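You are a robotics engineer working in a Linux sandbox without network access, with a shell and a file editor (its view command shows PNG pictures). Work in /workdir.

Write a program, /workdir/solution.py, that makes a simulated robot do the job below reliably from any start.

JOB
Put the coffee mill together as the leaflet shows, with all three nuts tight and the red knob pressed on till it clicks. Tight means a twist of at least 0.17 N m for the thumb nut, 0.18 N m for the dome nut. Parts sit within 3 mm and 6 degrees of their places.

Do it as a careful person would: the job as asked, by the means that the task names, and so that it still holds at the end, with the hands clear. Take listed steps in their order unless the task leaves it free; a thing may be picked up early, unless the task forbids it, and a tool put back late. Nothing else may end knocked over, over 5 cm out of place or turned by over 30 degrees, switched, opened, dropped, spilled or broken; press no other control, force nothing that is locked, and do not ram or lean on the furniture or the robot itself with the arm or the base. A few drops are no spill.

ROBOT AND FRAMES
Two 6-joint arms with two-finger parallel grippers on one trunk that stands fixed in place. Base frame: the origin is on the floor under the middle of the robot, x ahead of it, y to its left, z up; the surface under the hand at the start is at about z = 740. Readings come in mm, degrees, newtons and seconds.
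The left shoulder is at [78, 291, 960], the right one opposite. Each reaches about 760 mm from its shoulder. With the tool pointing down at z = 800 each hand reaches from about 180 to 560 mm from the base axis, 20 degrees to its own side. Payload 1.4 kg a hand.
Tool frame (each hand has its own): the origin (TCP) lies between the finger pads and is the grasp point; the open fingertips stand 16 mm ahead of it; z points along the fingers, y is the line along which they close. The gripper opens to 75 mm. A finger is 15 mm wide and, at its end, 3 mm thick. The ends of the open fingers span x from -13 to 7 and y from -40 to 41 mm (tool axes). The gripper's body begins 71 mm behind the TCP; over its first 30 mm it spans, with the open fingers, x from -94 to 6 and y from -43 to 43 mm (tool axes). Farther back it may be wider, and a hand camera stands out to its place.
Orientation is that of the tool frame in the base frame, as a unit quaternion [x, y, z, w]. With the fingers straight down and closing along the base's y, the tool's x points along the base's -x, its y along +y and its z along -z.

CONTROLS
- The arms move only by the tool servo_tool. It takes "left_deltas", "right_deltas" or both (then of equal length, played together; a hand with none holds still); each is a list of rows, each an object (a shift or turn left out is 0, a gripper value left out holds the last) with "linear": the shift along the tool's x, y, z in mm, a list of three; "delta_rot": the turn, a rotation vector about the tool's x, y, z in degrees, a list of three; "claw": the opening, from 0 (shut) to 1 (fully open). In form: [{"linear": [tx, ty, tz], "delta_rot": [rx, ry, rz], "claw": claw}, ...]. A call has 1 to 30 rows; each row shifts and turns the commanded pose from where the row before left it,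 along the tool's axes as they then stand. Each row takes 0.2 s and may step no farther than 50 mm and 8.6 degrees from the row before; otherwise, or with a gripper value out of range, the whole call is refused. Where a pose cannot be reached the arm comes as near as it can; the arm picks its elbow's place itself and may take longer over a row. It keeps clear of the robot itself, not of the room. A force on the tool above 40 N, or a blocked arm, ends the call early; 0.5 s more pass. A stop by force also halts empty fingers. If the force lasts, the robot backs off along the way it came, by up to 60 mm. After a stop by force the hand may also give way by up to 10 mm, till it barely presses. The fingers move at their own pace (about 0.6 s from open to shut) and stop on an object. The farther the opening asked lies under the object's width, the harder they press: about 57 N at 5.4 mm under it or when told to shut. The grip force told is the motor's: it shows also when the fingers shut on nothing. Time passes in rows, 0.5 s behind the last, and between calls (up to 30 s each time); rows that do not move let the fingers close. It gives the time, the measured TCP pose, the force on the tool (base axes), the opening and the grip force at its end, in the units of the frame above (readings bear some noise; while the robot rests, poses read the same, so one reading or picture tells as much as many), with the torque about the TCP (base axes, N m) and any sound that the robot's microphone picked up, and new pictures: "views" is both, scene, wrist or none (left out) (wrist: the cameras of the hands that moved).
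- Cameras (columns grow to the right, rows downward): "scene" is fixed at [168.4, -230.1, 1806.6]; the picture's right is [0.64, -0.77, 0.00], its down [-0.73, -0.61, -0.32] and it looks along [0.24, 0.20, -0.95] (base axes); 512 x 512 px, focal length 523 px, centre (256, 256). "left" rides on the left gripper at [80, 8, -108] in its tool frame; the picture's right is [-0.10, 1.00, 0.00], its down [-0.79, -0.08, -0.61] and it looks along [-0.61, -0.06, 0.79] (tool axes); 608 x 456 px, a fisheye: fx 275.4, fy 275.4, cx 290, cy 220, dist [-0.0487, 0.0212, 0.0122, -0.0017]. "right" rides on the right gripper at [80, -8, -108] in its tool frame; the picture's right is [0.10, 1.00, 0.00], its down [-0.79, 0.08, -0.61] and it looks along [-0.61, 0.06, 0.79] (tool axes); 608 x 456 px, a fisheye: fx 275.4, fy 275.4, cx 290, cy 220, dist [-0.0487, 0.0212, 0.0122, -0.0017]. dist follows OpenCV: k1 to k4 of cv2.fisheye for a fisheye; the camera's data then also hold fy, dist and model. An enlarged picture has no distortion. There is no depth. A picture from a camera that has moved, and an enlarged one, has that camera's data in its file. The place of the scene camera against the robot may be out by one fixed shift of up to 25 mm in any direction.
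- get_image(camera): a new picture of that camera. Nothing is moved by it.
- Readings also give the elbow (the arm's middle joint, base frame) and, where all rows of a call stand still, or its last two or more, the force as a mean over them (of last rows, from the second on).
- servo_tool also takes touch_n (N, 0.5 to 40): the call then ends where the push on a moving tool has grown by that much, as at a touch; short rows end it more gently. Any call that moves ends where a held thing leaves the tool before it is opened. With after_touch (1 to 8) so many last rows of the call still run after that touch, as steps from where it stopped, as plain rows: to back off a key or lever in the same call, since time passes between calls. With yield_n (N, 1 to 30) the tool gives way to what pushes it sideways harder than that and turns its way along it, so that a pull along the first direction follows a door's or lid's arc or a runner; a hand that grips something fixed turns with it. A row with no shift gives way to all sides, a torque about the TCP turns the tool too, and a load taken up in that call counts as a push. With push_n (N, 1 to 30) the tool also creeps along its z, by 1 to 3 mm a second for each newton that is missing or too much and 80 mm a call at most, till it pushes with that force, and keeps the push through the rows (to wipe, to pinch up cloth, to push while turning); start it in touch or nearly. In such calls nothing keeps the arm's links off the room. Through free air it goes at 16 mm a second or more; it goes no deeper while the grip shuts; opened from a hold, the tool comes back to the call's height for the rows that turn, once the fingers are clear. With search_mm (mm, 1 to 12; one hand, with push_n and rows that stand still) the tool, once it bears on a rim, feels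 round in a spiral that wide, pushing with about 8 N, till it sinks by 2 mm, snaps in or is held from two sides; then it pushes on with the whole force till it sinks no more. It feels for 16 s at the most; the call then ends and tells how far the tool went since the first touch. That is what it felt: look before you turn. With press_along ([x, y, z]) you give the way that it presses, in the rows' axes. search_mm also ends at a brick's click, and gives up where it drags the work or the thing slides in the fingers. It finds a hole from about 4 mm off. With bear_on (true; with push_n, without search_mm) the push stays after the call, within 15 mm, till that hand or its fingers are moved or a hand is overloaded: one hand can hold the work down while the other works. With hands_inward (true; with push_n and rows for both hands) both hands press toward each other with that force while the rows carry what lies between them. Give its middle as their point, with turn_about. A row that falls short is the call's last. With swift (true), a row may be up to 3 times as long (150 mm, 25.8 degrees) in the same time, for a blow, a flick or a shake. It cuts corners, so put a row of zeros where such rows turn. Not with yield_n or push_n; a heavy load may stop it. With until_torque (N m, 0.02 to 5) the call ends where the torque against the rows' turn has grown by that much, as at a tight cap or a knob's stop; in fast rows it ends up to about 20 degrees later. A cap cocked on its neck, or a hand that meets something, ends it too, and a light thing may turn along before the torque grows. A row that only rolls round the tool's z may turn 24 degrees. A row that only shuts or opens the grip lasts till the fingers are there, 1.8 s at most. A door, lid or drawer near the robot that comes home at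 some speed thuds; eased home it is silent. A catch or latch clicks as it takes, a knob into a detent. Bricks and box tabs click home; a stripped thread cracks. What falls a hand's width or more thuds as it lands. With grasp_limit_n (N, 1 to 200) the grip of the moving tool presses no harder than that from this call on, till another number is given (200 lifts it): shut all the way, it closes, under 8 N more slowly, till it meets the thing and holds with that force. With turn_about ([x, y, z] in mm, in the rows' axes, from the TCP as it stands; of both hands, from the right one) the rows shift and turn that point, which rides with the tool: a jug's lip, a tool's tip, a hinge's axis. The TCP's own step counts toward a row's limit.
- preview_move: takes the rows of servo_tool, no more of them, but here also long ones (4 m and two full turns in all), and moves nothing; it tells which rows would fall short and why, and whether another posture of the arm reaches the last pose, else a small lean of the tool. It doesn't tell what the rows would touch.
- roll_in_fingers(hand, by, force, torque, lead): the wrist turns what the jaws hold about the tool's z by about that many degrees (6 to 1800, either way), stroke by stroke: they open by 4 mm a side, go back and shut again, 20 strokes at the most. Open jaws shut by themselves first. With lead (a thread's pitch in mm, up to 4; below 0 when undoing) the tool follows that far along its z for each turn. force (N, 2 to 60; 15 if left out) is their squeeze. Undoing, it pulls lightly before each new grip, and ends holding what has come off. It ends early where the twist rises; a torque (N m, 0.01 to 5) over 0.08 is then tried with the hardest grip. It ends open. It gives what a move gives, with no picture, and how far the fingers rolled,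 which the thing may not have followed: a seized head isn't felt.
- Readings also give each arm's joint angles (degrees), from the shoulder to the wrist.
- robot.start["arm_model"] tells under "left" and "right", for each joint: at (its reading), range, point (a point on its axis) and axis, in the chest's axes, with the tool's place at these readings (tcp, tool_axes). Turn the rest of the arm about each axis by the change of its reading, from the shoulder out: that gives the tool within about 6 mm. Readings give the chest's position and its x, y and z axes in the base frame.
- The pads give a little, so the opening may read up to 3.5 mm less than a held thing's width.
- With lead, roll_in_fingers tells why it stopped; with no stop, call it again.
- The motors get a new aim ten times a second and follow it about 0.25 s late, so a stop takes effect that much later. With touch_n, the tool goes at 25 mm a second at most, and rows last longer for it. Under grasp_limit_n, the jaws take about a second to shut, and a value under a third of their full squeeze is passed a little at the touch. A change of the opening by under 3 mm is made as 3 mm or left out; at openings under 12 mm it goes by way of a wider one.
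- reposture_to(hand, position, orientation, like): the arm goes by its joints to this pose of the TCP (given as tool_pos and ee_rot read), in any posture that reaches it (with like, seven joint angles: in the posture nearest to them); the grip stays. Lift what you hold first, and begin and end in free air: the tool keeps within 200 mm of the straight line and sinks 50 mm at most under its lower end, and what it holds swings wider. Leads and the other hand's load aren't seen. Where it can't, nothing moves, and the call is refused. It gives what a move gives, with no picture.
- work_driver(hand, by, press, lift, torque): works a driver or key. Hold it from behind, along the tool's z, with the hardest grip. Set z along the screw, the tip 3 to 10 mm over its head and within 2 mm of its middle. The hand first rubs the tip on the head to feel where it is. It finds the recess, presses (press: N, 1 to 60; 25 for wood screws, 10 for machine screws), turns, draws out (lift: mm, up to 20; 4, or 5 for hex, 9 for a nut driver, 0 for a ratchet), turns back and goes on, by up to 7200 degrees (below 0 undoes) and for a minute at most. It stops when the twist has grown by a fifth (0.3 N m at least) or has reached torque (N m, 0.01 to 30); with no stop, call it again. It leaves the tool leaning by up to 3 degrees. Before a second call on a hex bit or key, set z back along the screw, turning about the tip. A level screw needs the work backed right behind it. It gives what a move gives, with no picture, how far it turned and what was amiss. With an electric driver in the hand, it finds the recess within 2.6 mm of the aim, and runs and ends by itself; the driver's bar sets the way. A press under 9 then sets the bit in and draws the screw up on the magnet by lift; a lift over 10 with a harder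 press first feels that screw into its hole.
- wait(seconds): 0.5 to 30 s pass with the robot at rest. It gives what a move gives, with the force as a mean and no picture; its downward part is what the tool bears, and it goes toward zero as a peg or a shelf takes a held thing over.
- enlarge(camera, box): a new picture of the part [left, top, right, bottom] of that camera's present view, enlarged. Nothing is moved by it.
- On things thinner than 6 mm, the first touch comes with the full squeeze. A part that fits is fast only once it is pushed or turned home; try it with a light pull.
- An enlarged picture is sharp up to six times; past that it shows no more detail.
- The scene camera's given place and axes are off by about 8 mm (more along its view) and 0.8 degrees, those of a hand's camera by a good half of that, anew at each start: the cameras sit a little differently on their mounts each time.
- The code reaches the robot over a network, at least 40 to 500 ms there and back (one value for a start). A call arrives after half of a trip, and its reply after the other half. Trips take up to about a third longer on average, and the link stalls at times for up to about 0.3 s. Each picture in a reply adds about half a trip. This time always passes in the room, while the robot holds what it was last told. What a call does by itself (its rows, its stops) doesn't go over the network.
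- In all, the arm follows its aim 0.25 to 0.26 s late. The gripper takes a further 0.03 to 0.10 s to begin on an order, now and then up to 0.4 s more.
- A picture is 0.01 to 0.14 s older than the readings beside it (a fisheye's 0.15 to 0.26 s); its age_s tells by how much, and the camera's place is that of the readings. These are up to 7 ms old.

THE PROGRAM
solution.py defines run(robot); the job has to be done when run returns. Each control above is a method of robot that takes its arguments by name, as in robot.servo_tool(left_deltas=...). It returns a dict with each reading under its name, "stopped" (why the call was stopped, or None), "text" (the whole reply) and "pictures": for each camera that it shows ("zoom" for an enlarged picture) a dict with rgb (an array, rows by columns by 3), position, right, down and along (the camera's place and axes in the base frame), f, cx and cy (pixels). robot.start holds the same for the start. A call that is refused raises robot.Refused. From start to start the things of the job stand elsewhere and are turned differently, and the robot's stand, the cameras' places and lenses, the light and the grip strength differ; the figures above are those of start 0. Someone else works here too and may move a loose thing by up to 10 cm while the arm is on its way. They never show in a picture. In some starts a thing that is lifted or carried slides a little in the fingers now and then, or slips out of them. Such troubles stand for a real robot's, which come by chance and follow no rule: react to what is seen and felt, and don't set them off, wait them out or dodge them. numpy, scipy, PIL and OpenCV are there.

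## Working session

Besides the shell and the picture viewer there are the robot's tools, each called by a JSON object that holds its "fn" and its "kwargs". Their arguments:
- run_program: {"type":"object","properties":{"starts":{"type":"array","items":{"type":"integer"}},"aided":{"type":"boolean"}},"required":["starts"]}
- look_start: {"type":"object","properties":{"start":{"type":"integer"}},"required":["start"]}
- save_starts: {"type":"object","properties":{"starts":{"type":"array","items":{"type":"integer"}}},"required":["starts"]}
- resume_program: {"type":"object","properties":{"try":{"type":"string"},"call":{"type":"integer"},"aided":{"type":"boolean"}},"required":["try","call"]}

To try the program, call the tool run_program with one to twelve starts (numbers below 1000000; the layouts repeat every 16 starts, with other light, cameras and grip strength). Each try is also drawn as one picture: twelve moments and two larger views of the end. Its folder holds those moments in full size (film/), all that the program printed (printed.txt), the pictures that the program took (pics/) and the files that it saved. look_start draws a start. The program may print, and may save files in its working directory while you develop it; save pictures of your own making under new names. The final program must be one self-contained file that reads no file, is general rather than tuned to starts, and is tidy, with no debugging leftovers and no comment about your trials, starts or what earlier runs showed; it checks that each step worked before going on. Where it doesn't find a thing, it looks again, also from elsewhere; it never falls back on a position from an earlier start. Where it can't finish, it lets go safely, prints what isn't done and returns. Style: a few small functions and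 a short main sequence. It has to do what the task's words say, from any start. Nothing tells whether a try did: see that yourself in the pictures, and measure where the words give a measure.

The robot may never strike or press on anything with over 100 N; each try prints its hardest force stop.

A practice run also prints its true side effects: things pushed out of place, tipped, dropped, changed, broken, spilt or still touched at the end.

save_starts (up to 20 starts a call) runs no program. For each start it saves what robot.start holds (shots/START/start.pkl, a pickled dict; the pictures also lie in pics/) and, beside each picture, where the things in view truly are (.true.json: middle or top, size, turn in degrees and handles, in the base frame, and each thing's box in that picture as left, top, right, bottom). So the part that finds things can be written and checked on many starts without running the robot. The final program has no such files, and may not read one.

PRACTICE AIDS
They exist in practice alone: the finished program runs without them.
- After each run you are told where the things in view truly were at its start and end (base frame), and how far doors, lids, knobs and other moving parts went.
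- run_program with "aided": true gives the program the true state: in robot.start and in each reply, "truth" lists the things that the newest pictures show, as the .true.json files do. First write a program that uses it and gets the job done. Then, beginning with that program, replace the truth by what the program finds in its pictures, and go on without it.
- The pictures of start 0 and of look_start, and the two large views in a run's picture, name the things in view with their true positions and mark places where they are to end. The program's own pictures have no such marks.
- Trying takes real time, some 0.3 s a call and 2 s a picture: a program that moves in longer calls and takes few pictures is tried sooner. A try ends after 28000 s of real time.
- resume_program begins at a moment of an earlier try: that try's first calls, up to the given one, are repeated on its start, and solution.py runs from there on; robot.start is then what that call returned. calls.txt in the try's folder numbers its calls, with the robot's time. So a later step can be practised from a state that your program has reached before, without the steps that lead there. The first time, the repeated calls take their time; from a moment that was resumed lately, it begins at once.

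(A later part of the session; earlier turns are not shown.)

```bash
cd /workdir; cat src/i_handling.py
```

```text
# ---------------------------------------------------------------- taking hold and letting go

ROUND, ALONG, ACROSS = range(0, 360, 15), (0, 180), (90, 270)
# kind: where it is pinched, how far the fingertips go past that, its width there, the hand's headings on it
GRIPS = {
    "case": [((0, y, 96), 4, 45, ALONG) for y in (-44.3, 44.3)] + [((x, 0, 96), 4, 45, ACROSS) for x in (-44.3, 44.3)],
    "drawer": [((x, -3.8, 38), 8, 8, ALONG) for x in (-20, 20)] + [((x, 48, 31), 8, 5, ACROSS) for x in (-40.6, 40.6)]
    + [((0, 103, 31), 8, 5, ALONG)],
    "spindle": [((0, 0, 66), 8, 10, ROUND)], "ring burr": [((0, 0, 18), 3.5, 42, ROUND)],
    "hopper": [((0, 0, 40), 7, 66, ROUND)], "thumb nut": [((0, 0, 8.7), 4.7, 24, ROUND)],
    "bush": [((0, 0, 19), 6, 21, ROUND)], "lid": [((0, 0, 9.5), 4, 30, ROUND)],
    "collar": [((0, 0, 4.5), 3, 34, ROUND)],
    "crank": [((0, 0, 6), 4, 22, (0, 160, 180, 200))] + [((x, 0, 4), 3, 12, ALONG) for x in (30, 58)]
    + [((82, 0, 18), 7, 6, range(0, 360, 30))],
    "dome nut": [((0, 0, 5), 3.5, 26, ROUND)], "knob": [((0, 0, 27), 9, 28, ROUND)],
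}
WEIGHTS = {"case": 8.5, "drawer": 1.0, "hopper": 0.7, "spindle": 0.5, "crank": 0.4}
TILTS = (0, 8, 16, 24, 32, 40, 48, -8, -16)
TIPPING_TILTS = (-36, -30, -24, 42, 48, 54)
SPARE, SPINDLE_TIP = 14, 192


class Lost(Failed):
    """A part is not where it should be."""

    def __init__(self, part, why):
        super().__init__(f"the {part.kind} {why}")
        part.astray = True


def pinching(place, yaw, tilt):
    """The tool pose whose fingertips reach down to a place."""
    forward_by = np.clip(tilt / 10, -3.5, 3.5)
    corner = (6.5 - abs(forward_by)) * abs(np.sin(np.radians(tilt)))
    return above(pointing(place, yaw, tilt) @ shift(-forward_by, 0, -16), corner)


def upright(pose):
    return lean(pose) < 20


def slant(hand):
    """How far the fingers are from pointing down."""
    return 180 - lean(hand)


def hover(part):
    """The way up from a part to where the fingers are clear of it and of the spindle."""
    on_spindle = part.mounted() and norm(part.local[:2, 3]) < 20
    return np.array([0, 0, 70 if part.kind == "spindle" else max(40, (SPINDLE_TIP + 12 - part.local[2, 3]) * on_spindle)])


class Grip:
    """A hand's pose on a part."""

    def __init__(self, arm, pose, width):
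        self.arm, self.pose, self.width = arm, pose, width
        self.opening = min(OPEN, width + SPARE)

    def ease(self, bench, pose, way, but):
        """How well the open hand gets to the part at a pose, coming along a way; at 0 it can't."""
        hands = [frame(way * share) @ pose @ self.pose for share in (0, 0.4, 1)]
        if any(leeway(inverse(self.arm.side, above(hand, -15))) < -10 for hand in hands[::2]):
            return 0
        skin = gripper(self.opening).skin
        height = apply(hands[0], skin)[:, 2] - MAT - np.where(skin[:, 2] < -20, 6, -4)
        if height.min() < 0:
            return 0
        postures = [self.arm.solve(hand) for hand in hands[::2]]
        spare = min(map(leeway, postures)) - 2
        if spare < 0:
            return 0
        room = min([bench.room(apply(hand, skin), but) for hand in hands]
                   + [self.arm.off_trunk(joints, self.opening) for joints in postures]) - 2
        failures = sum(norm(untwist(inv(shunned) @ hands[-1])) < 25 for shunned in self.arm.shunned)
        return np.clip(min(spare / 12, room / 6, height.min() / 4), 0, 1) ** 0.5 * (1 - slant(hands[0]) / 100) / (1 + failures)


def grips(bench, part, pose, tilts=TILTS):
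    """The grips that a part's own shape leaves free when it lies at a pose."""
    floor = apply(pose, part.shape.skin)[:, 2].min() + 1.5
    for site, depth, width, yaws in GRIPS[part.kind]:
        place = apply(pose, site) - (0, 0, depth)
        place[2] = max(place[2], floor)
        along, yaws = (pose[:3, 0], yaws) if abs(pose[2, 2]) > 0.7 else (pose[:3, 2], ALONG)
        skin = gripper(min(OPEN, width + SPARE)).skin
        for yaw, tilt in product(yaws, tilts):
            hand = inv(pose) @ pinching(place, heading(along) + yaw, tilt)
            if part.kind == "case" or gap(apply(hand, skin[skin[:, 2] > -60]), part.shape.solids) > 1:
                yield from (Grip(arm, hand, width) for arm in bench.arms)


def rated(bench, part, pose, candidates):
    """The grips that serve at a pose, the easiest first."""
    pairs = [(grip.ease(bench, pose, hover(part), [part, *bench.carried(part)]), grip) for grip in candidates]
    return sorted((pair for pair in pairs if pair[0] > 0), key=lambda pair: -pair[0])


def choose(bench, part, pairs, goals, way):
    """The best of the rated grips that also serves at one of the goals, and that goal."""
    def worth(grip, goal):
        roll = wrap(heading((goal @ grip.pose)[:3, 1]) - 90 - bearing(grip.arm, goal[:3, 3]))
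        return grip.ease(bench, goal, way, [part, *bench.carried(part)]) * (1 - abs(roll) / 2000)

    best, plan = 0, None
    for ease, grip in pairs if goals else ():
        if ease > best * 1.05:
            there, goal = max(((worth(grip, goal), goal) for goal in goals), key=lambda option: option[0])
            if min(ease, there) > best * 1.05:
                best, plan = min(ease, there), (grip, goal)
    return plan


def free_places(bench, part, toward):
    """Places on the mat with room for a part, those handy for the arms and near a point first."""
    taken = footprint([thing.skin() for thing in bench.things if thing not in (part, bench.trunk)]) | bench.reserved
    room = depth_of(~taken & bench.inside(0) & (GRID[..., 0] > bench.trunk.pose[0, 3] + 170)) - LOOKS[part.kind][0]
    reach = np.minimum(*(norm(GRID[..., :2] - shoulder(side)[:2], axis=2) for side in SIDES))
    cost = (0.2 * norm(GRID[..., :2] - toward[:2], axis=2) + 2 * (45 - room).clip(0) + 1.5 * (reach - 400).clip(0)
            + 1.5 * (270 - reach).clip(0) + (250 - GRID[..., 0]).clip(0) + 999 * (room < 12))
    for _ in range(16):
        place = GRID.reshape(-1, 3)[cost.argmin()] - (0, 0, 3)
        cost[norm(GRID - place, axis=2) < 35] = np.inf
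        yield place


def placings(bench, part, stance, place):
    """The poses with this stance over a place in which a part touches nothing."""
    stance = frame(-apply(stance, part.centre)) @ stance
    stance = shift(z=-apply(stance, part.shape.skin)[:, 2].min()) @ stance
    poses = [frame(place, (0, 0, yaw)) @ stance for yaw in range(0, 360, 20)]
    clouds = (apply(pose, part.shape.skin) for pose in poses)
    return [pose for pose, points in zip(poses, clouds)
            if bench.room(points, [part]) > 12 and not bench.reserved[cells(points)].any()]


def level(pose):
    """The pose with its small lean taken out."""
    return frame(pose[:3, 3], (0, 0, heading(pose[:3, 0]))) if upright(pose) else pose


def shifting(bench, part, toward, suits=lambda pose: True):
    """A plan to set a part down elsewhere, as it lies, at a pose that suits."""
    if part.carrier in bench.arms:
        pairs = [(1, Grip(part.carrier, inv(part.local), round(part.carrier.width)))]
    else:
        pairs = rated(bench, part, part.pose, grips(bench, part, part.pose))
    for place in free_places(bench, part, toward) if pairs else ():
        goals = placings(bench, part, level(part.pose), place)
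        while plan := choose(bench, part, pairs, goals, hover(part)):
            if suits(plan[1]):
                return plan
            goals = [goal for goal in goals if goal is not plan[1] and (part.kind in PERIODS or not upright(goal))]


def righting(bench, part, pose):
    """A plan to tip a part from a pose toward upright: from upside down onto its side, from there onto its foot."""
    wanted = 0 if lean(pose) < 135 else 90
    pairs = rated(bench, part, pose, grips(bench, part, pose, TIPPING_TILTS))
    for place, (ease, grip) in product(list(free_places(bench, part, pose[:3, 3]))[:5], pairs[:8]):
        tipped = (frame(turn=(pose @ grip.pose)[:3, 1] * way * (lean(pose) - wanted)) @ pose for way in (1, -1))
        for stance in (stance for stance in tipped if abs(lean(stance) - wanted) < 15):
            plan = choose(bench, part, [(ease, grip)], placings(bench, part, level(stance), place), hover(part))
            if plan:
                return plan


def see_mill(bench, view, but=None):
    """Takes the mill to be where this picture shows it."""
    parts = [part for part in bench.named("spindle") + bench.named("hopper") if part.fitted and part is not but][-1:]
    mill, others = Shape().add(CASE), bench.solids([bench.case, *parts])
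    for part in parts:
        mill.add(part.shape, part.local)
    pose, found = refit(view, mill, bench.case.pose, within(4, (0.7, 0.7, 3)), 10, others)
    if found < 0.6:
        pose, found = max((pose, found), see_case(view, bench.case.pose, others, mill)[:2], key=lambda result: result[1])
    log("refit", Thing("mill", bench.case.pose, mill), view, pose, found, others)
    if found < 0.45:
        raise Lost(bench.case, "is not where it was")
    bench.case.put(pose)


def see_held(bench, view, part):
    """Measures how a part sits in the fingers, where it may have slid or turned; tells whether it was seen."""
    arm, others = part.carrier, bench.solids([part])
    if arm.width < 3:
        raise Lost(part, "has left the fingers")
    pose, found = refit(view, part.shape, part.pose, within(2, (1.5, 1.5, 3)), 8, others)
    if found < 0.8:
        slips = [arm.pose @ frame((0, 0, z), (0, pitch, roll)) @ part.local
                 for z, pitch, roll in product((-3, 0, 3, 6, 10), range(-24, 25, 8), (-10, 0, 10))]
        slipped, score, _ = seek(view, part.shape, slips, 10, within(3, 3), others, 6, 1.2)
        log("slipped", part, view, slipped, score, others)
        if score > found + 0.08:
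            pose, found = slipped, score
    log("refit", part, view, pose, found, others)
    if found > 0.4:
        part.put(pose, arm)
    return found > 0.4


def locate(bench, arm, part, reach):
    """Looks at a part before the fingers and notes where it lies."""
    if part.mounted():
        return part.seat.see(arm.look(part.middle(), part.reach + 60), 3)
    view, others = arm.look(part.middle(), part.reach + reach + 8), bench.solids([part, *bench.named("kerb")])
    if part is bench.case:
        return see_mill(bench, view)
    pose, found = fit_lying(view, part.shape, part.pose, reach, others)
    log("locate", part, view, pose, found, others)
    if found + likeness(view, part.kind, pose, others) < 0.5:
        raise Lost(part, "is not where it was")
    part.put(pose)


def approach(bench, part, grip):
    """Brings the open fingers round a part."""
    arm, clear = grip.arm, hover(part)[2]

    def hand(height):
        return above(part.pose @ grip.pose, height)

    arm.jaws(grip.opening)
    bench.travel(arm, hand(clear))
    arm.resync()
    locate(bench, arm, part, 12)
    arm.move(hand(clear), 2.5)
    arm.move(hand(3))
    locate(bench, arm, part, 5)
    arm.settle(hand(0), 1.2)


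def take(bench, part, grip):
    """Takes hold of a part."""
    arm = grip.arm
    approach(bench, part, grip)
    arm.jaws(0)
    log("shut", part.kind, arm.width, untwist(inv(part.pose @ grip.pose) @ arm.pose))
    if not grip.width - 6 < arm.width < grip.width + 3:
        arm.jaws(grip.opening)
        raise Lost(part, "was missed by the fingers")
    part.put(part.pose, arm)
    arm.load = (apply(part.local, part.centre), WEIGHTS.get(part.kind, 0))


def pick_up(bench, part, grip):
    arm, height = grip.arm, hover(part)[2] if part.mounted() else 20
    take(bench, part, grip)
    arm.move(above(arm.pose, height))
    see_held(bench, arm.look(part.middle(), part.reach + 15), part)


def let_go(arm, part, way, carrier=None):
    pose, arm.load = part.pose, NO_LOAD
    arm.relax()
    arm.jaws(min(OPEN, arm.width + SPARE))
    part.put(pose, carrier)
    arm.move(frame(way) @ arm.pose)


def set_down(bench, part, goal):
    """Stands a held part on the mat."""
    arm, part.seat = part.carrier, None
    bench.travel(arm, above(goal @ inv(part.local), 25))
    see_held(bench, arm.look(part.middle(), part.reach + 15), part)
    arm.move(above(goal @ inv(part.local), 4))
    arm.settle(above(goal @ inv(part.local), 4), 1.5, part.local[:3, 3], (0.3, 0.3, 0.7, 1, 1, 0.1))
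    arm.move(above(goal @ inv(part.local), -2))
    let_go(arm, part, hover(part))
    part.put(goal)
    locate(bench, arm, part, 12)


def carry(bench, part, plan):
    """Picks a part up, unless it is held, and sets it down as planned."""
    if plan is None:
        raise Failed(f"no grip serves for the {part.kind}")
    grip, goal = plan
    log("carry", part.kind, grip.arm.side, slant(part.pose @ grip.pose), slant(goal @ grip.pose), goal[:3, 3], lean(goal))
    if part.carrier is not grip.arm:
        pick_up(bench, part, grip)
    set_down(bench, part, goal)


def fetch(bench, part, goals, way, usable):
    """Picks a part up by a grip that serves at one of the goals, shifting or righting it first if need be."""
    def direct(pose):
        tilts = TILTS if upright(pose) else TIPPING_TILTS
        return choose(bench, part, rated(bench, part, pose, filter(usable, grips(bench, part, pose, tilts))), goals, way)

    def onward(pose):
        return direct(pose) or not upright(pose) and righting(bench, part, pose)

    for _ in range(6):
        plan = direct(part.pose)
        if plan:
            log("fetch", part.kind, plan[0].arm.side, slant(part.pose @ plan[0].pose))
            pick_up(bench, part, plan[0])
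            return plan[1]
        toward = goals[0][:3, 3]
        carry(bench, part, onward(part.pose) or shifting(bench, part, toward, onward) or shifting(bench, part, toward))
    raise Failed(f"the {part.kind} can't be got hold of the right way")
```

```bash
cd /workdir; cat src/j_fitting.py src/k_screwing.py
```

```text
# ---------------------------------------------------------------- fitting the parts

# kind: what it is fitted to, its seat's height on that, the heights over the seat at which it meets something,
# how much its turn matters
SEATS = {
    "drawer": ("case", 13.8, [105.6], 0.8), "spindle": ("case", 79, [11], 0), "ring burr": ("case", 90, [10], 0.4),
    "hopper": ("case", 100, [60, 12], 1), "thumb nut": ("case", 102.5, [9.5], 0),
    "bush": ("spindle", 54.5, [58.5], 0), "lid": ("spindle", 68, [14], 0), "collar": ("spindle", 82, [31], 0),
    "crank": ("spindle", 93, [20], 0.25), "dome nut": ("spindle", 104.6, [8.4], 0), "knob": ("crank", 8.2, [17.4], 0),
}
DRAWER_LEFT_OUT, HUB = 46, (0, 0, 5.3)


def drooping(pose):
    """The ways a crank can hang on its square."""
    return [pose @ about(HUB, (0, droop, 0)) for droop in (0, 3, 6)]


def see_crank(bench, view):
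    """Measures where the crank points and how it hangs, and by its hub where the spindle is."""
    crank, spindle = bench.named("crank")[0], bench.named("spindle")[0]
    others, holds = bench.solids([crank]), hinged(crank.shape, HUB, within(0.8, (1, 2, 8)))

    def poses(angle):
        return drooping(bench.case.pose @ frame((0, 0, 172), (0, 0, angle)))

    def fitted(angle):
        return max((fit([view], crank.shape, pose, holds, 1.5, others)[:2] for pose in poses(angle)), key=lambda result: result[1])

    pose, found = fitted(heading(crank.local[:3, 0]))
    if found < 0.7:
        angle = max(np.arange(0, 360, 1.5), key=lambda angle: view.sweep(crank.shape, poses(angle)[1], 0, 2.5, others)[0])
        pose, found = max((pose, found), fitted(angle), key=lambda result: result[1])
    log("base", crank, view, pose, found, others, untwist(inv(poses(heading((inv(bench.case.pose) @ pose)[:3, 0]))[0]) @ pose), heading((inv(bench.case.pose) @ pose)[:3, 0]))
    if found < 0.4:
        raise Failed("the crank is not to be seen")
    crank.put(pose, bench.case)
    spindle.local = shift(*apply(crank.local, HUB)[:2], 79)


def see_spindle(bench, view):
    """Measures how the spindle leans."""
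    if bench.named("crank") and bench.named("crank")[0].fitted:
        return see_crank(bench, view)
    spindle = bench.named("spindle")[0]
    others, holds = bench.solids([spindle]), hinged(spindle.shape, (0, 0, 10), within(0.3, (0.6, 0.6, 8)))
    pose, found, _ = fit([view], spindle.shape, spindle.pose, holds, 1.0, others)
    log("base", spindle, view, pose, found, others)
    if found > 0.4:
        spindle.put(pose, bench.case)


class Seat:
    """The place on the mill where a part belongs."""

    def __init__(self, bench, part, place):
        base, level, self.entries, self.keyed = SEATS[part.kind]
        self.bench, self.part, self.base = bench, part, bench.named(base)[0]
        self.local, self.axis = shift(*place, level), turn(x=90 * (part.kind == "drawer"))
        self.clear = self.entries[0] + (20 if part.kind == "drawer" else 12)
        if part.kind != "spindle" and not any(place):
            self.clear = 12 + SPINDLE_TIP + MAT - self.pose()[2, 3]

    def pose(self, height=0, x=0, y=0, yaw=0):
        """The part's pose so far from the seat."""
        return self.base.pose @ self.local @ self.axis @ frame((x, y, height), (0, 0, yaw)) @ inv(self.axis)

    def miss(self):
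        return untwist(inv(self.pose() @ self.axis) @ self.part.pose @ self.axis)

    def reached(self):
        """Tells whether the part was last seen on the seat."""
        miss = self.miss()
        return self.part.mounted() and norm(miss[:3]) < 2.8 and norm(miss[3:5]) < 9

    def find(self, view):
        """Takes the seat to be where this picture shows it."""
        see_mill(self.bench, view, self.part)
        if self.base is not self.bench.case:
            see_spindle(self.bench, view)

    def see(self, view, span):
        """Finds the part on its way to the seat, within a span of where it was."""
        part, bench, miss = self.part, self.bench, self.miss()
        self.find(view)
        holds = hinged(part.shape, (0, 0, 0), within((0.7, 0.7, 3), (2, 2, 5), self.axis))
        others, was = bench.solids([part]), np.clip(miss[2], 0, self.clear)
        guesses = [self.pose(height, yaw=miss[5]) for height in np.arange(max(0, was - span), min(was + span, self.clear), 2)]
        if part.kind == "crank":
            guesses = [pose for guess in guesses for pose in drooping(guess)[::2]]
        pose, found, _ = max((fit([view], part.shape, guess, holds, 1.5, others) for guess in guesses),
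                             key=lambda result: result[1])
        log("mounted", part, view, pose, found, others, untwist(inv(self.pose()) @ pose))
        if found < 0.6:
            raise Lost(part, "is not on the mill")
        part.put(pose, self.base if part.kind == "knob" else bench.case)
        if part.kind == "hopper" and self.reached():
            part.local = level(part.local)

    def watch(self, span):
        """Takes a camera to the seat and looks for the part there."""
        place = apply(self.pose(), self.part.centre * (self.part.kind != "drawer"))
        self.see(self.bench.watch(place, 95, self.bench.carried(self.bench.case)), span)


class Fitting:
    """Brings a part to its seat, by pictures that show them both."""

    def __init__(self, bench, part, yaws, place=(0, 0), usable=lambda grip: slant(grip.pose) < 50):
        """Fetches the part and holds it before the seat at this place, turned by one of the yaws."""
        seat, short = Seat(bench, part, place), DRAWER_LEFT_OUT * (part.kind == "drawer")
        goals, before = [seat.pose(short, yaw=yaw) for yaw in yaws], seat.pose()
        goal = fetch(bench, part, goals, (before @ seat.axis)[:3, 2] * (seat.clear - short), usable)
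        seat.local = seat.local @ turn(z=heading((inv(before) @ goal)[:3, 0]))
        self.bench, self.part, self.arm, self.seat, part.seat = bench, part, part.carrier, seat, seat
        self.nose, self.weights = np.zeros(3), (1, 1, 0.3, 0.25, 0.25, 0.02 + seat.keyed)
        if part.kind == "drawer":
            self.nose, self.weights = np.array([0, seat.entries[0], 0]), (1, 1, 1, 0.6, 0.6, seat.keyed)
        bench.travel(self.arm, self.hand(seat.clear))
        self.look()
        self.arm.settle(self.hand(seat.clear), 2)

    def hand(self, *offset):
        """The hand's pose that has the part so far from its seat."""
        return self.seat.pose(*offset) @ inv(self.part.local)

    def height(self):
        return self.seat.miss()[2]

    def look(self):
        view = self.arm.look(apply(self.part.pose, self.nose * 0.6), 80 + 0.4 * norm(self.nose))
        self.seat.find(view)
        if not see_held(self.bench, view, self.part):
            raise Failed(f"the {self.part.kind} is not in the fingers as it was")
        log("miss", self.seat.miss())

    def aim(self, height, tolerance):
        for _ in range(3):
            self.arm.settle(self.hand(height), tolerance, apply(self.part.local, self.nose), self.weights)
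            self.look()
            if norm(self.arm.way(self.hand(height), apply(self.part.local, self.nose), self.weights)) < 1.5 * tolerance:
                break

    def lower(self, height, enough, radii=(0.8, 1.6, 2.4)):
        """Goes in toward a height, and feels round if the part catches; tells whether it got far enough."""
        self.arm.move(self.hand(height))
        for radius in radii:
            log("lower", height, self.seat.miss())
            if self.height() < enough:
                return True
            self.arm.follow([self.arm.solve(self.hand(height, radius * np.cos(a), radius * np.sin(a)))
                             for a in np.radians(range(0, 405, 45))] + [self.arm.solve(self.hand(height))])
        log("lower", height, self.seat.miss())
        return self.height() < enough

    def enter(self, entry, depth=7):
        for _ in range(3):
            self.arm.move(self.hand(entry + 4))
            self.aim(entry + 3, 0.6)
            if self.lower(entry - depth, entry - depth / 2):
                return
        raise Failed(f"the {self.part.kind} does not go in")

    def slide(self, height):
        """Slides the part on till it is so far from its seat; tells whether it got there."""
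        while self.height() > height + 16 and self.lower(self.height() - 14, self.height() - 10):
            pass
        return self.lower(height - 2, height + 2.5)

    def leave(self):
        """Lets go, draws the fingers clear and looks where the part is."""
        tips = apply(self.arm.pose, (0, 0, 16))[2] - MAT
        over_spindle = norm(self.arm.pose[:2, 3] - self.bench.case.pose[:2, 3]) < 40
        let_go(self.arm, self.part, (0, 0, max(25, (SPINDLE_TIP + 12 - tips) * over_spindle)), self.bench.case)
        self.seat.see(self.arm.look(self.part.middle(), 40 + max(45, self.part.reach)), 15)


def seated(part):
    return part.seat is not None and part.seat.reached()


def mount(bench, part, yaws=ROUND):
    """Slides a part down to its seat."""
    if not seated(part):
        fitting = Fitting(bench, part, yaws)
        for entry in fitting.seat.entries:
            fitting.enter(entry)
        fitting.slide(0)
        fitting.leave()
    if not seated(part):
        raise Failed(f"the {part.kind} is not on its seat")
# ---------------------------------------------------------------- screwing

STUDS = ((48, 48), (-48, -48))
PITCHES, LEAD_INS = {"thumb nut": 0.8, "dome nut": 1.0}, {"thumb nut": 2.5, "dome nut": 1.2}
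TIGHT = 0.28  # the twist to be read, with the wrist's own friction in it


def stroke(side, case, stud):
    """By how many degrees an upright hand can turn a thumb nut, between the hopper and its wrist's limit."""
    out = apply(case, (*stud, 0))[:2] - shoulder(side)[:2]
    aside = abs(wrap(heading(case[:2, :2] @ stud) - heading(out)))
    return min(120, 173 - aside) * (230 < norm(out) < 440)


def threaded(nut):
    """Tells whether a nut was last seen on its thread."""
    return nut.mounted() and nut.seat.miss()[2] < nut.seat.entries[0] - LEAD_INS[nut.kind]


class Screwing:
    """Turns a nut with an upright hand, stroke by stroke."""

    def __init__(self, bench, nut, arm, place):
        """Brings the nut over its thread, or the fingers round it if it is on that."""
        def usable(grip):
            return grip.arm is arm and slant(grip.pose) < 4

        self.bench, self.nut, self.arm, self.width, self.fitting = bench, nut, arm, GRIPS[nut.kind][0][2], None
        if threaded(nut):
            nut.put(nut.seat.pose(nut.seat.miss()[2]), bench.case)
            pairs = rated(bench, nut, nut.pose, filter(usable, grips(bench, nut, nut.pose)))
            if not pairs:
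                raise Failed(f"no grip serves for the {nut.kind}")
            approach(bench, nut, pairs[0][1])
            self.grip = pairs[0][1].pose
        else:
            self.fitting = Fitting(bench, nut, ROUND, place, usable)
            self.grip = inv(nut.local)
        self.seat, self.height, self.angle, self.ends = nut.seat, max(0, nut.seat.miss()[2]), 0, []

    def hand(self, angle, height):
        return self.seat.pose(height, yaw=angle) @ self.grip

    def free_angles(self, way):
        """The angles with room for the hand, as far as it can turn one way."""
        skin = gripper(self.width + 10).skin
        for angle in range(0, 50 * way, way):
            hand = self.hand(angle, 0)
            spare = min(leeway(self.arm.solve(hand)), self.bench.room(apply(hand, skin[skin[:, 2] < 5]), [self.nut]))
            if spare < 1.5:
                break
            if spare > 6:
                yield angle

    def turn_to(self, angle, height, pace=15, **options):
        angles = np.linspace(self.angle, angle, int(abs(angle - self.angle) / pace) + 2)[1:]
        self.angle = angle
        self.arm.follow([self.arm.solve(self.hand(a, height)) for a in angles], swift=pace > 8, **options)

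    def turn_back(self):
        self.turn_to(self.ends[0], self.height, 20, width=self.width + 10)

    def see_nut(self):
        """Measures how high the nut stands over its seat."""
        view = self.arm.look(self.nut.middle(), 85)
        self.seat.find(view)
        others = self.bench.solids([self.nut])
        pose, found, _ = max((fit([view], self.nut.shape, self.seat.pose(height), within((0.5, 0.5, 3), 0.3), 1, others)
                              for height in np.arange(0, self.height + 3, 1.5)), key=lambda result: result[1])
        log("nut", self.nut, view, pose, found, others, untwist(inv(self.seat.pose()) @ pose))
        if found < 0.45:
            raise Lost(self.nut, "is not on its thread")
        self.nut.put(pose, self.bench.case)
        self.height = max(0, self.seat.miss()[2])

    def start(self):
        """Presses the nut on and turns it till the thread has it."""
        entry, lead_in = self.seat.entries[0], LEAD_INS[self.nut.kind]
        for _ in range(3):
            self.turn_to(self.ends[0], entry + 4)
            self.seat.local, self.ends, self.angle = self.seat.local @ turn(z=self.angle), self.ends - self.angle, 0
            self.fitting.aim(entry + 3, 0.6)
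            self.grip = inv(self.nut.local)
            self.fitting.lower(entry - lead_in - 3.5, entry - lead_in)
            before = self.seat.miss()[2]
            self.turn_to(self.ends[1], entry - lead_in - 5, 7)
            self.height = self.seat.miss()[2]
            log("started", self.seat.miss())
            if self.height < max(entry - lead_in, min(entry - lead_in + 1.2, before - 0.5)):
                return self.nut.put(self.seat.pose(self.height), self.bench.case)
            self.arm.move(self.hand(self.angle, entry + 4))
        raise Failed(f"the {self.nut.kind} does not take")

    def run_down(self):
        """Turns the nut with a light grip till it is down."""
        per_stroke = PITCHES[self.nut.kind] * (self.ends[0] - self.ends[1]) / 360
        for _ in range(int(3 / per_stroke) + 3):
            self.turn_back()
            self.arm.resync()
            self.see_nut()
            if self.height < 0.5:
                return
            for count in range(int(np.clip(self.height / per_stroke, 1, 4))):
                if count:
                    self.turn_back()
                self.turn_to(self.ends[1], self.height, width=self.width - 2.5)
                self.height = max(0, self.height - per_stroke)
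                log("stroke", self.arm.reply[self.arm.side + "_ft_torque"][2], self.arm.width, self.arm.way(self.hand(self.angle, self.height), (0, 0, 0), 1))

    def tighten(self):
        """Turns the nut slowly with a firm grip till it resists enough."""
        for _ in range(10):
            self.arm.settle(self.hand(self.angle, self.height), 1)
            self.arm.jaws(0)
            while self.angle > self.ends[1] + 10:
                self.turn_to(max(self.angle - 25, self.ends[1]), self.height, 5)
                log("firm", self.arm.reply[self.arm.side + "_ft_torque"][2])
                if self.arm.reply[self.arm.side + "_ft_torque"][2] > TIGHT:
                    return
            self.turn_back()
        raise Failed(f"the {self.nut.kind} does not get tight")

    def finish(self):
        """Screws the nut down tight and leaves it."""
        self.seat.find(self.arm.look(self.nut.middle(), 85))
        angles = [*self.free_angles(5), *self.free_angles(-5)] or [0]
        self.ends = np.array([max(angles), min(angles)])
        log("ends", self.ends)
        if self.ends[0] - self.ends[1] < 20:
            raise Failed(f"there is no room to turn the {self.nut.kind}")
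        if self.fitting:
            self.start()
        self.run_down()
        self.tighten()
        self.arm.relax()
        self.arm.jaws(self.width + 10)
        self.see_nut()
        self.arm.move(above(self.arm.pose, 30))
        if self.height > 2.5:
            raise Failed(f"the {self.nut.kind} is not down")


def screw_thumb_nut(bench, nut):
    taken = [other.local[:2, 3] for other in bench.named("thumb nut") if other.fitted]
    stud = min((stud for stud in STUDS if all(norm(place - stud) > 9 for place in taken)),
               key=lambda stud: norm(apply(bench.case.pose, (*stud, 0)) - nut.middle()))
    arm = max(bench.arms, key=lambda arm: stroke(arm.side, bench.case.pose, stud))
    Screwing(bench, nut, arm, stud).finish()
```

```bash
cd /workdir; cat src/l_case.py src/m_crank.py src/z_main.py
```

```text
# ---------------------------------------------------------------- the case and its drawer

DRAWER_HOME = shift(0, -62, 12)
SUPERSTRUCTURE = Shape().turned((36, TOP), (36, 200)).block((-62, 62), (-62, 62), (TOP, 120)).block((-48, 48), (-90, 0), (12, 57))


def awkwardness(case):
    """How hard it is for upright hands to turn the three nuts when the case stands so; at 9 they can't."""
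    reach = min(norm(case[:2, 3] - shoulder(side)[:2]) for side in SIDES)
    strokes = [max(stroke(side, case, stud) for side in SIDES) for stud in STUDS]
    if not 260 < reach < 375 or min(strokes) < 50:
        return 9
    return sum(100 / stroke for stroke in strokes) - 1.6 + max(0, reach - 355) / 40 + abs(case[1, 3]) / 400


def pushes(bench):
    """The ways of setting the shut fingers against the drawer's pull."""
    for yaw, tilt, lean_out in product(range(0, 360, 30), (0, 16, 32, 48), (12, 24)):
        hand = about((0, 0, 21), (lean_out, 0, 0)) @ pinching((0, 0, 21), yaw, tilt)
        skin = apply(hand, gripper(0).skin)
        for arm in bench.arms:
            yield Grip(arm, shift(y=-26.7 - skin[skin[:, 2] < 33, 1].max()) @ hand, -SPARE)


def drawer_fits(bench, case):
    """Tells whether the hands can slide the drawer in when the case stands so."""
    trial, drawer = Bench(bench.arms, case), Thing("drawer", case @ DRAWER_HOME)
    trial.things += [thing for thing in bench.things if thing.kind not in SHAPES]
    out = case[:3, :3] @ (0, -1, 0)
    return (min(thing.gap(drawer.skin() + 125 * out) for thing in trial.things[1:]) > 12
            and any(grip.ease(trial, frame(out * DRAWER_LEFT_OUT) @ drawer.pose, 80 * out + (0, 0, 30), ()) > 0.6
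                    for grip in grips(trial, drawer, drawer.pose, (0, 16, 32)) if grip.pose[1, 3] < 10)
            and any(push.ease(trial, drawer.pose, 65 * out + (0, 0, 20), ()) > 0.5 for push in pushes(trial)))


def can_take(bench, part):
    return any(grip.ease(bench, part.pose, hover(part), [part]) > 0.35 for grip in grips(bench, part, part.pose))


def hemmed_in(bench, case):
    """The parts that can be taken now, but not when the mill is built up there."""
    trial = Bench(bench.arms, case)
    trial.things += [Thing("mill", case, SUPERSTRUCTURE)] + [thing for thing in bench.things[2:] if thing.carrier is None]
    return [part for part in bench.loose() if not can_take(trial, part) and can_take(bench, part)]


def zone(start, goal, lane):
    """The corners of the ground that the case needs on its way, and the drawer before it."""
    corners = [apply(between(start, goal, share), list(product((-70, 70), (-70, 70), [0]))) for share in np.linspace(0, 1, 13)]
    return corners + [apply(goal, list(product((-44, 44), (-200, -70), [0])))] * lane


def stand_for(bench, lane):
    """The best pose for the case, with a lane for the drawer or handy for the nuts, and what is in the way."""
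    now, options = on_mat(*bench.case.pose[:2, 3], heading(bench.case.pose[:3, 0])), []
    for dx, dy, by in product(range(-300, 141, 20), range(-160, 161, 20), range(-180, 180, 12)):
        case = shift(dx, dy) @ now @ turn(z=by)
        effort = (np.hypot(dx, dy) / 250 + abs(by) / 150 + (by / 130) ** 2 + 1) * any((dx, dy, by))
        later = min(awkwardness(case), 1.8 + norm(case[:2, 3] - (300, 0)) / 250 if lane else 9)
        if bench.trunk.pose[0, 3] + 265 < case[0, 3] < 600 and later < 9:
            options.append((effort + later, case, any((dx, dy, by))))
    things = [thing for thing in bench.things if thing.carrier is None and thing not in (bench.case, bench.trunk)]
    costs = [{"spindle": 2.5, "drawer": 1.5}.get(thing.kind, 1) if thing.kind in KIT and can_take(bench, thing) else 99
             for thing in things]
    marks = np.array([footprint([thing.skin()], 16) for thing in things] + [~bench.inside(-5)])
    marks[:, footprint([bench.case.skin()], 3)] = False
    lane_marks = marks & np.array([thing.kind != "drawer" for thing in things] + [True])[:, None, None]
    best = (50, None, [])
    for effort, case, moves in sorted(options, key=lambda option: option[0]):
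        if effort < best[0]:
            blocking = marks[:, footprint(zone(now, case, False))].any(1) | lane_marks[:, footprint(zone(case, case, lane))].any(1)
            cost = effort + np.dot(costs + [99], blocking)
            if cost < best[0] and (not lane or drawer_fits(bench, case)):
                best = (cost, case if moves else None, [thing for thing, blocks in zip(things, blocking) if blocks])
    if best[0] == 50:
        raise Failed("there is no good place for the case")
    return best[1:]


def skim(bench, goal):
    """Carries the case toward a pose, just over the mat, as far as one grip serves."""
    case = bench.case
    pairs = rated(bench, case, case.pose, grips(bench, case, case.pose, TILTS[:6]))
    for share in (1, 0.7, 0.5, 0.3):
        stop = between(level(case.pose), goal, share)
        halfway = between(level(case.pose), goal, share / 2)
        plan = choose(bench, case, [pair for pair in pairs if pair[1].ease(bench, halfway, hover(case), [case]) > 0], [stop], hover(case))
        if plan:
            break
    else:
        raise Failed("no grip serves for the case")
    grip, arm = plan[0], plan[0].arm
    log("skim", arm.side, share, slant(grip.pose), grip.pose[:3, 3], stop[:2, 3], heading(stop[:3, 0]))
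    take(bench, case, grip)
    start = level(case.pose)
    steps = int(norm(untwist(inv(start) @ stop) / (10, 10, 10, 4, 4, 4))) + 1
    arm.move(above(start @ inv(case.local), 14))
    arm.follow([arm.solve(above(between(start, stop, k / steps) @ inv(case.local), 14)) for k in range(1, steps + 1)])
    log("skimmed", untwist(inv(stop) @ case.pose))
    arm.move(above(stop @ inv(case.local), 2))
    arm.load = NO_LOAD
    arm.move(stop @ inv(case.local))
    log("lowered", untwist(inv(stop) @ case.pose))
    let_go(arm, case, hover(case))
    see_mill(bench, arm.look(case.middle(), 140))


def find_case(bench):
    """Looks for the case where it was, and then all round there."""
    case = bench.case
    view, now = bench.watch(case.middle(), 170, [case, *bench.carried(case)]), on_mat(*case.pose[:2, 3], heading(case.pose[:3, 0]))
    case.put(now)
    pose, found, _ = see_case(view, now, bench.solids([case]))
    if found < 0.6:
        view = view.arm.look()
        guesses = [shift(x, y) @ now @ turn(z=yaw) for x, y, yaw in product((-70, 0, 70), (-70, 0, 70), range(-40, 41, 8))]
        case.put(seek(view, CASE, guesses, 45, within(15, 3), tries=8, slack=3)[0])
        view = bench.watch(case.middle(), 170, [case, *bench.carried(case)])
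        pose, found, _ = see_case(view, case.pose, bench.solids([case]))
    log("case", case, view, pose, found, [])
    case.put(now if found < 0.5 else pose)
    if found < 0.5:
        raise Failed("the case was not found")


def stand_case(bench, lane):
    """Clears the ground that is needed and moves the case, till it stands well."""
    for _ in range(5):
        goal, blocking = stand_for(bench, lane)
        stand = bench.case.pose if goal is None else goal
        blocking += [part for part in hemmed_in(bench, stand) if part not in blocking]
        log("stand", stand[:2, 3], heading(stand[:3, 0]), goal is None, [thing.kind for thing in blocking])
        later = stand if awkwardness(stand) < 1.8 else on_mat(300, 0, heading(stand[:3, 0]))
        bench.reserved = footprint(zone(level(bench.case.pose), stand, lane) + zone(stand, later, False), 20)
        for part in sorted(blocking, key=lambda part: -norm(part.middle() - bench.case.middle())):
            carry(bench, part, shifting(bench, part, part.middle()))
        if goal is None:
            return
        skim(bench, goal)
    raise Failed("the case does not come to stand well")


def push_home(bench, drawer):
    """Pushes the drawer in by its pull, with the shut fingers."""
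    home = bench.case.pose @ DRAWER_HOME
    out = 9 - (inv(home) @ drawer.pose)[1, 3]
    push = max(pushes(bench), key=lambda push: push.ease(bench, home, -out * home[:3, 1], [drawer])
               * (1.2 if norm(push.arm.pose[:3, 3] - home[:3, 3]) < 200 else 1))
    arm = push.arm

    def hand(out, up=0):
        return bench.case.pose @ DRAWER_HOME @ shift(0, -out, up) @ push.pose

    log("push", arm.side, slant(push.pose), heading(push.pose[:3, 1]) - 90)
    arm.jaws(0)
    bench.travel(arm, hand(out, 25))
    see_mill(bench, arm.look(bench.case.middle(), 140))
    arm.move(hand(out), 1.5)
    arm.follow(arm.straight(hand(-8), step=6))
    log("pushed", untwist(inv(hand(0)) @ arm.pose), arm.reply[arm.side + "_contact_force"])
    arm.move(hand(12))
    drawer.put(bench.case.pose @ DRAWER_HOME, bench.case)
    bench.travel(arm, raised(arm, arm.joints, 100))


def shut_drawer(bench, drawer):
    """Looks at the drawer in the case, and pushes it till it is home."""
    drawer.seat.local = DRAWER_HOME
    for _ in range(5):
        drawer.seat.watch(70)
        if drawer.seat.miss()[2] < 1.8:
            return
        push_home(bench, drawer)
    raise Failed("the drawer does not go home")


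def insert_drawer(bench, drawer):
    if drawer.carrier is None or drawer.seat.miss()[2] > 90:
        stand_case(bench, True)
        bench.reserved[:] = False
        fitting = Fitting(bench, drawer, [0], (0, -62))
        fitting.enter(fitting.seat.entries[0], 16)
        fitting.look()
        fitting.slide(DRAWER_LEFT_OUT)
        let_go(fitting.arm, drawer, (0, 0, 30), bench.case)
    shut_drawer(bench, drawer)
# ---------------------------------------------------------------- the crank, its nut and its knob

SWEEP = Shape().turned((32, 190), (112, 258), (130, 298), (130, 420), outline=False)


def see_square(bench, spindle):
    """Finds how the spindle's square end is turned."""
    view = bench.watch(apply(spindle.pose, (0, 0, 80)), 45, bench.carried(bench.case))
    see_mill(bench, view)
    see_spindle(bench, view)
    others = bench.solids([spindle]) + spindle.solids()
    pose, found, _ = max((fit([view], SQUARE, spindle.pose @ turn(z=yaw), within(0.3, (0.1, 0.1, 1)), 0.3, others)
                          for yaw in range(0, 90, 3)), key=lambda result: result[1])
    log("square", Thing("square", spindle.pose, SQUARE), view, pose, found, others)
    spindle.put(spindle.pose @ turn(z=heading((inv(spindle.pose) @ pose)[:3, 0])), bench.case)


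def mount_crank(bench, crank):
    """Sets the crank on the spindle's tip, and tries it a little turned either way till it takes the square."""
    if seated(crank):
        return
    if crank.carrier is None:
        see_square(bench, bench.named("spindle")[0])
    fitting = Fitting(bench, crank, range(0, 360, 90), usable=lambda grip: grip.width > 20 and slant(grip.pose) < 35)
    fitting.enter(fitting.seat.entries[0])
    first = fitting.seat.local
    for yaw in (0, 5, -5, 10, -10, 15, -15, 22, -22):
        fitting.arm.move(fitting.hand(13))
        fitting.seat.local = first @ turn(z=yaw)
        fitting.arm.move(fitting.hand(13), 1.5)
        if fitting.lower(-2, 2.5, (0.8,)):
            break
    else:
        raise Failed("the crank does not take the square")
    fitting.leave()
    if not seated(crank):
        raise Failed("the crank is not on its seat")


def crank_at(bench, angle):
    """The crank's pose when it points so far from the case's x."""
    crank = bench.named("crank")[0]
    return bench.case.pose @ turn(z=angle - heading(crank.local[:3, 0])) @ crank.local


def watch_crank(bench):
    """Looks where the crank points, from the case's x."""
    crank = bench.named("crank")[0]
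    view = bench.watch(apply(crank.pose, (20, 0, -20)), 120, bench.carried(bench.case))
    see_mill(bench, view)
    see_crank(bench, view)
    return heading(crank.local[:3, 0])


def forks(bench, arms, yaws, tilts):
    """The ways of putting two fingers round the crank's end, or round the knob on it."""
    height, width = (27, 28) if bench.carried(bench.named("crank")[0]) else (1, 20)
    return [Grip(arm, pinching((82, 0, height + tilt / 30), yaw, tilt) @ shift(z=tilt / 20), width)
            for arm, yaw, tilt in product(arms, yaws, tilts)]


def fork(bench, grip):
    """Puts two fingers round the crank's end, with a little play."""
    arm, crank = grip.arm, bench.named("crank")[0]
    arm.jaws(grip.opening + 8)
    bench.travel(arm, above(crank.pose @ grip.pose, 40))
    arm.resync()
    view = arm.look(apply(crank.pose, (40, 0, -20)), 120)
    see_mill(bench, view)
    see_crank(bench, view)
    arm.move(above(crank.pose @ grip.pose, 40), 3)
    arm.move(crank.pose @ grip.pose, 1.5)
    arm.jaws(grip.width + 2)


def unfork(arm):
    arm.busy = False
    arm.jaws(arm.width + SPARE + 6)
    arm.move(above(arm.pose, 40))


def turn_crank(bench, wanted, tolerance):
    """Leads the crank round till it points the wanted way."""
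    crank = bench.named("crank")[0]
    turning = [crank, *bench.carried(crank)]
    for _ in range(6):
        angle = watch_crank(bench)
        by = wrap(wanted - angle)
        log("crank", angle, by)
        if abs(by) < tolerance:
            return
        options = [(share * min(grip.ease(bench, crank_at(bench, angle + by * part), hover(crank), turning)
                                for part in (0, share / 2, share)) ** 0.3, share, grip)
                   for share in (1, 0.6, 0.3) for grip in forks(bench, bench.arms, (0, 30, -30, 180, 150, 210), (0, 20, 40))]
        worth, share, grip = max(options, key=lambda option: option[0])
        if worth == 0:
            raise Failed("no hand gets to the crank")
        fork(bench, grip)
        angles = np.linspace(angle, angle + by * share, int(abs(by * share) / 5) + 2)[1:]
        grip.arm.follow([grip.arm.solve(crank_at(bench, angle) @ grip.pose) for angle in angles])
        grip.arm.settle(crank_at(bench, angles[-1]) @ grip.pose, 0.8)
        crank.put(crank_at(bench, angles[-1]), bench.case)
        unfork(grip.arm)
    raise Failed("the crank does not point the right way")


def steadying(bench, arm):
    """Where the crank should point for this hand to hold it, clear of the one that turns the nut, and the grip."""
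    crank, now, options = bench.named("crank")[0], watch_crank(bench), []
    sweep = Thing("sweep", bench.case.pose, SWEEP)
    for by, grip in product(range(-180, 180, 12), forks(bench, [arm], (180, 160, 200, 140, 220), (60, 70, 80))):
        pose = crank_at(bench, now + by)
        ease = grip.ease(bench, pose, hover(crank), [crank]) / (1 - slant(grip.pose) / 100)
        if ease > 0:
            room = min(sweep.gap(apply(above(pose @ grip.pose, up), gripper(grip.opening).skin)) for up in (0, 20))
            options.append((ease + min(room, 10) / 30 - abs(by) / 1000 - 0.2 * (by != 0), now + by, grip))
    if not options:
        raise Failed("no hand gets to the crank")
    log("steadying", max(options, key=lambda option: option[0])[:2], now)
    return max(options, key=lambda option: option[0])[1:]


def screw_dome_nut(bench, nut):
    """One hand holds the crank while the other turns the nut."""
    arm = min(bench.arms, key=lambda arm: norm(bench.case.pose[:2, 3] - shoulder(arm.side)[:2]))
    angle, grip = steadying(bench, bench.other(arm))
    if abs(wrap(angle - heading(bench.named("crank")[0].local[:3, 0]))) > 5:
        turn_crank(bench, angle, 5)
    screwing = Screwing(bench, nut, arm, (0, 0))
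    arm.busy = True
    fork(bench, grip)
    arm.busy, grip.arm.busy = False, True
    screwing.finish()
    bench.park(arm)
    unfork(grip.arm)


def press_knob(bench, knob):
    """Presses on the knob with the fingertips, harder and harder, till it clicks."""
    tips = [Grip(arm, pinching((0, 0, 35.5), yaw, tilt), 7 - SPARE) for arm, yaw, tilt in product(bench.arms, ROUND, (0, 10, 20))]
    pairs = rated(bench, knob, knob.pose, tips)
    if not pairs:
        raise Failed("no hand gets to the knob")
    arm, on_top = pairs[0][1].arm, pairs[0][1].pose
    approach(bench, knob, pairs[0][1])
    try:
        for force in range(6, 43, 4):
            if not arm.clicks:
                arm.load = ((0, 0, 16), -force)
                arm.move(knob.seat.pose() @ on_top)
                log("press", force, untwist(inv(knob.seat.pose()) @ arm.pose @ inv(on_top)), arm.reply[arm.side + "_contact_force"], arm.clicks)
    finally:
        arm.load = NO_LOAD
    arm.move(above(arm.pose, 30))


def mount_knob(bench, knob):
    if not knob.mounted():
        turn_crank(bench, 0, 3)
        fitting = Fitting(bench, knob, ROUND, (82, 0), lambda grip: slant(grip.pose) < 30)
        for arm in bench.arms:
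            arm.clicks = 0
        fitting.enter(fitting.seat.entries[0])
        fitting.slide(3)
        fitting.leave()
    if not any(arm.clicks for arm in bench.arms):
        press_knob(bench, knob)
    knob.seat.watch(8)
    if not (any(arm.clicks for arm in bench.arms) and seated(knob)):
        raise Failed("the knob did not click home")
# ---------------------------------------------------------------- the job

def withdraw(bench, arm):
    """Takes a hand back from its work, with the part that it still holds."""
    arm.busy = False
    arm.resync()
    for thing in bench.carried(arm):
        if thing is bench.case or arm.width < 3:
            thing.put(thing.pose)
            thing.astray, arm.load = True, NO_LOAD
    if not bench.carried(arm):
        arm.jaws(min(OPEN, arm.width + SPARE))
    if arm.haven is not None:
        haven, arm.haven = arm.haven, None
        arm.shunned.append(arm.bound_for)
        arm.move(haven)


def free_hands(bench):
    for arm in bench.arms:
        withdraw(bench, arm)
    for part in [part for arm in bench.arms for part in bench.carried(arm)]:
        carry(bench, part, shifting(bench, part, part.middle()))


def on_mill(part):
    """Looks whether a part that was on its way to its seat has come to rest there."""
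    try:
        part.seat.watch(part.seat.clear)
    except Lost:
        return False
    part.astray = False
    return True


def recover(bench):
    """After a mishap: frees the hands, and finds the case and whatever has gone astray."""
    free_hands(bench)
    find_case(bench)
    for part in [thing for thing in bench.things if thing.astray and thing.kind in KIT and not thing.fitted]:
        if part.seat is None or not on_mill(part):
            bench.things.remove(part)
            bench.last_seen = part.middle()
    if missing(bench) - {"block"}:
        survey(bench, bench.last_seen)


def next_part(bench, kind):
    """The part of a kind that is to be fitted next: one that is on the mill already, or else the nearest."""
    parts = [part for part in bench.named(kind) if not part.fitted]
    if not parts:
        raise Failed(f"the {kind} was not found")
    return min(parts, key=lambda part: part.pose[0, 3] * (part.carrier is None))


def persist(bench, work):
    """Does a piece of work, putting things in order and trying again after a mishap."""
    for bench.mishaps in range(7):
        try:
            if bench.mishaps:
                recover(bench)
            return work()
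        except (Failed, ValueError) as mishap:
            print("mishap:", mishap)
            log("mishap", mishap)
    raise Failed("it went wrong too often")


def assemble(bench, kind, step):
    part = next_part(bench, kind)
    step(bench, part)
    part.fitted = True


def mount_spindle(bench, spindle):
    if spindle.carrier is None:
        stand_case(bench, False)
        shut_drawer(bench, bench.named("drawer")[0])
    mount(bench, spindle)


def mount_bush(bench, bush):
    bench.named("hopper")[0].seat.watch(3)
    mount(bench, bush)


def last_touches(bench):
    turn_crank(bench, 0, 1.2)
    shut_drawer(bench, bench.named("drawer")[0])


STEPS = (
    ("drawer", insert_drawer),
    ("spindle", mount_spindle),
    ("ring burr", lambda bench, ring: mount(bench, ring, (0, 180))),
    ("hopper", lambda bench, hopper: mount(bench, hopper, (45, 225))),
    ("thumb nut", screw_thumb_nut),
    ("thumb nut", screw_thumb_nut),
    ("bush", mount_bush),
    ("lid", mount),
    ("collar", mount),
    ("crank", mount_crank),
    ("dome nut", screw_dome_nut),
    ("knob", mount_knob),
)


def leave_off(bench):
    """Sets down whatever is still held, and takes the hands clear."""
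    persist(bench, lambda: free_hands(bench))
    for arm in bench.arms:
        persist(bench, lambda: bench.park(arm))


def run(robot):
    arms, bench = [Arm(robot, side) for side in SIDES], None
    to_do = [kind for kind, _ in STEPS] + ["last check"]
    try:
        bench = Bench(arms, calibrate(arms))
        persist(bench, lambda: survey(bench))
        for kind, step in STEPS:
            persist(bench, lambda: assemble(bench, kind, step))
            log("done", kind, bench)
            to_do.pop(0)
        persist(bench, lambda: last_touches(bench))
        print("The mill is together.")
    except Failed as mishap:
        print(f"Stopped, as {mishap}. Not done: {', '.join(to_do)}.")
    if bench:
        leave_off(bench)
```

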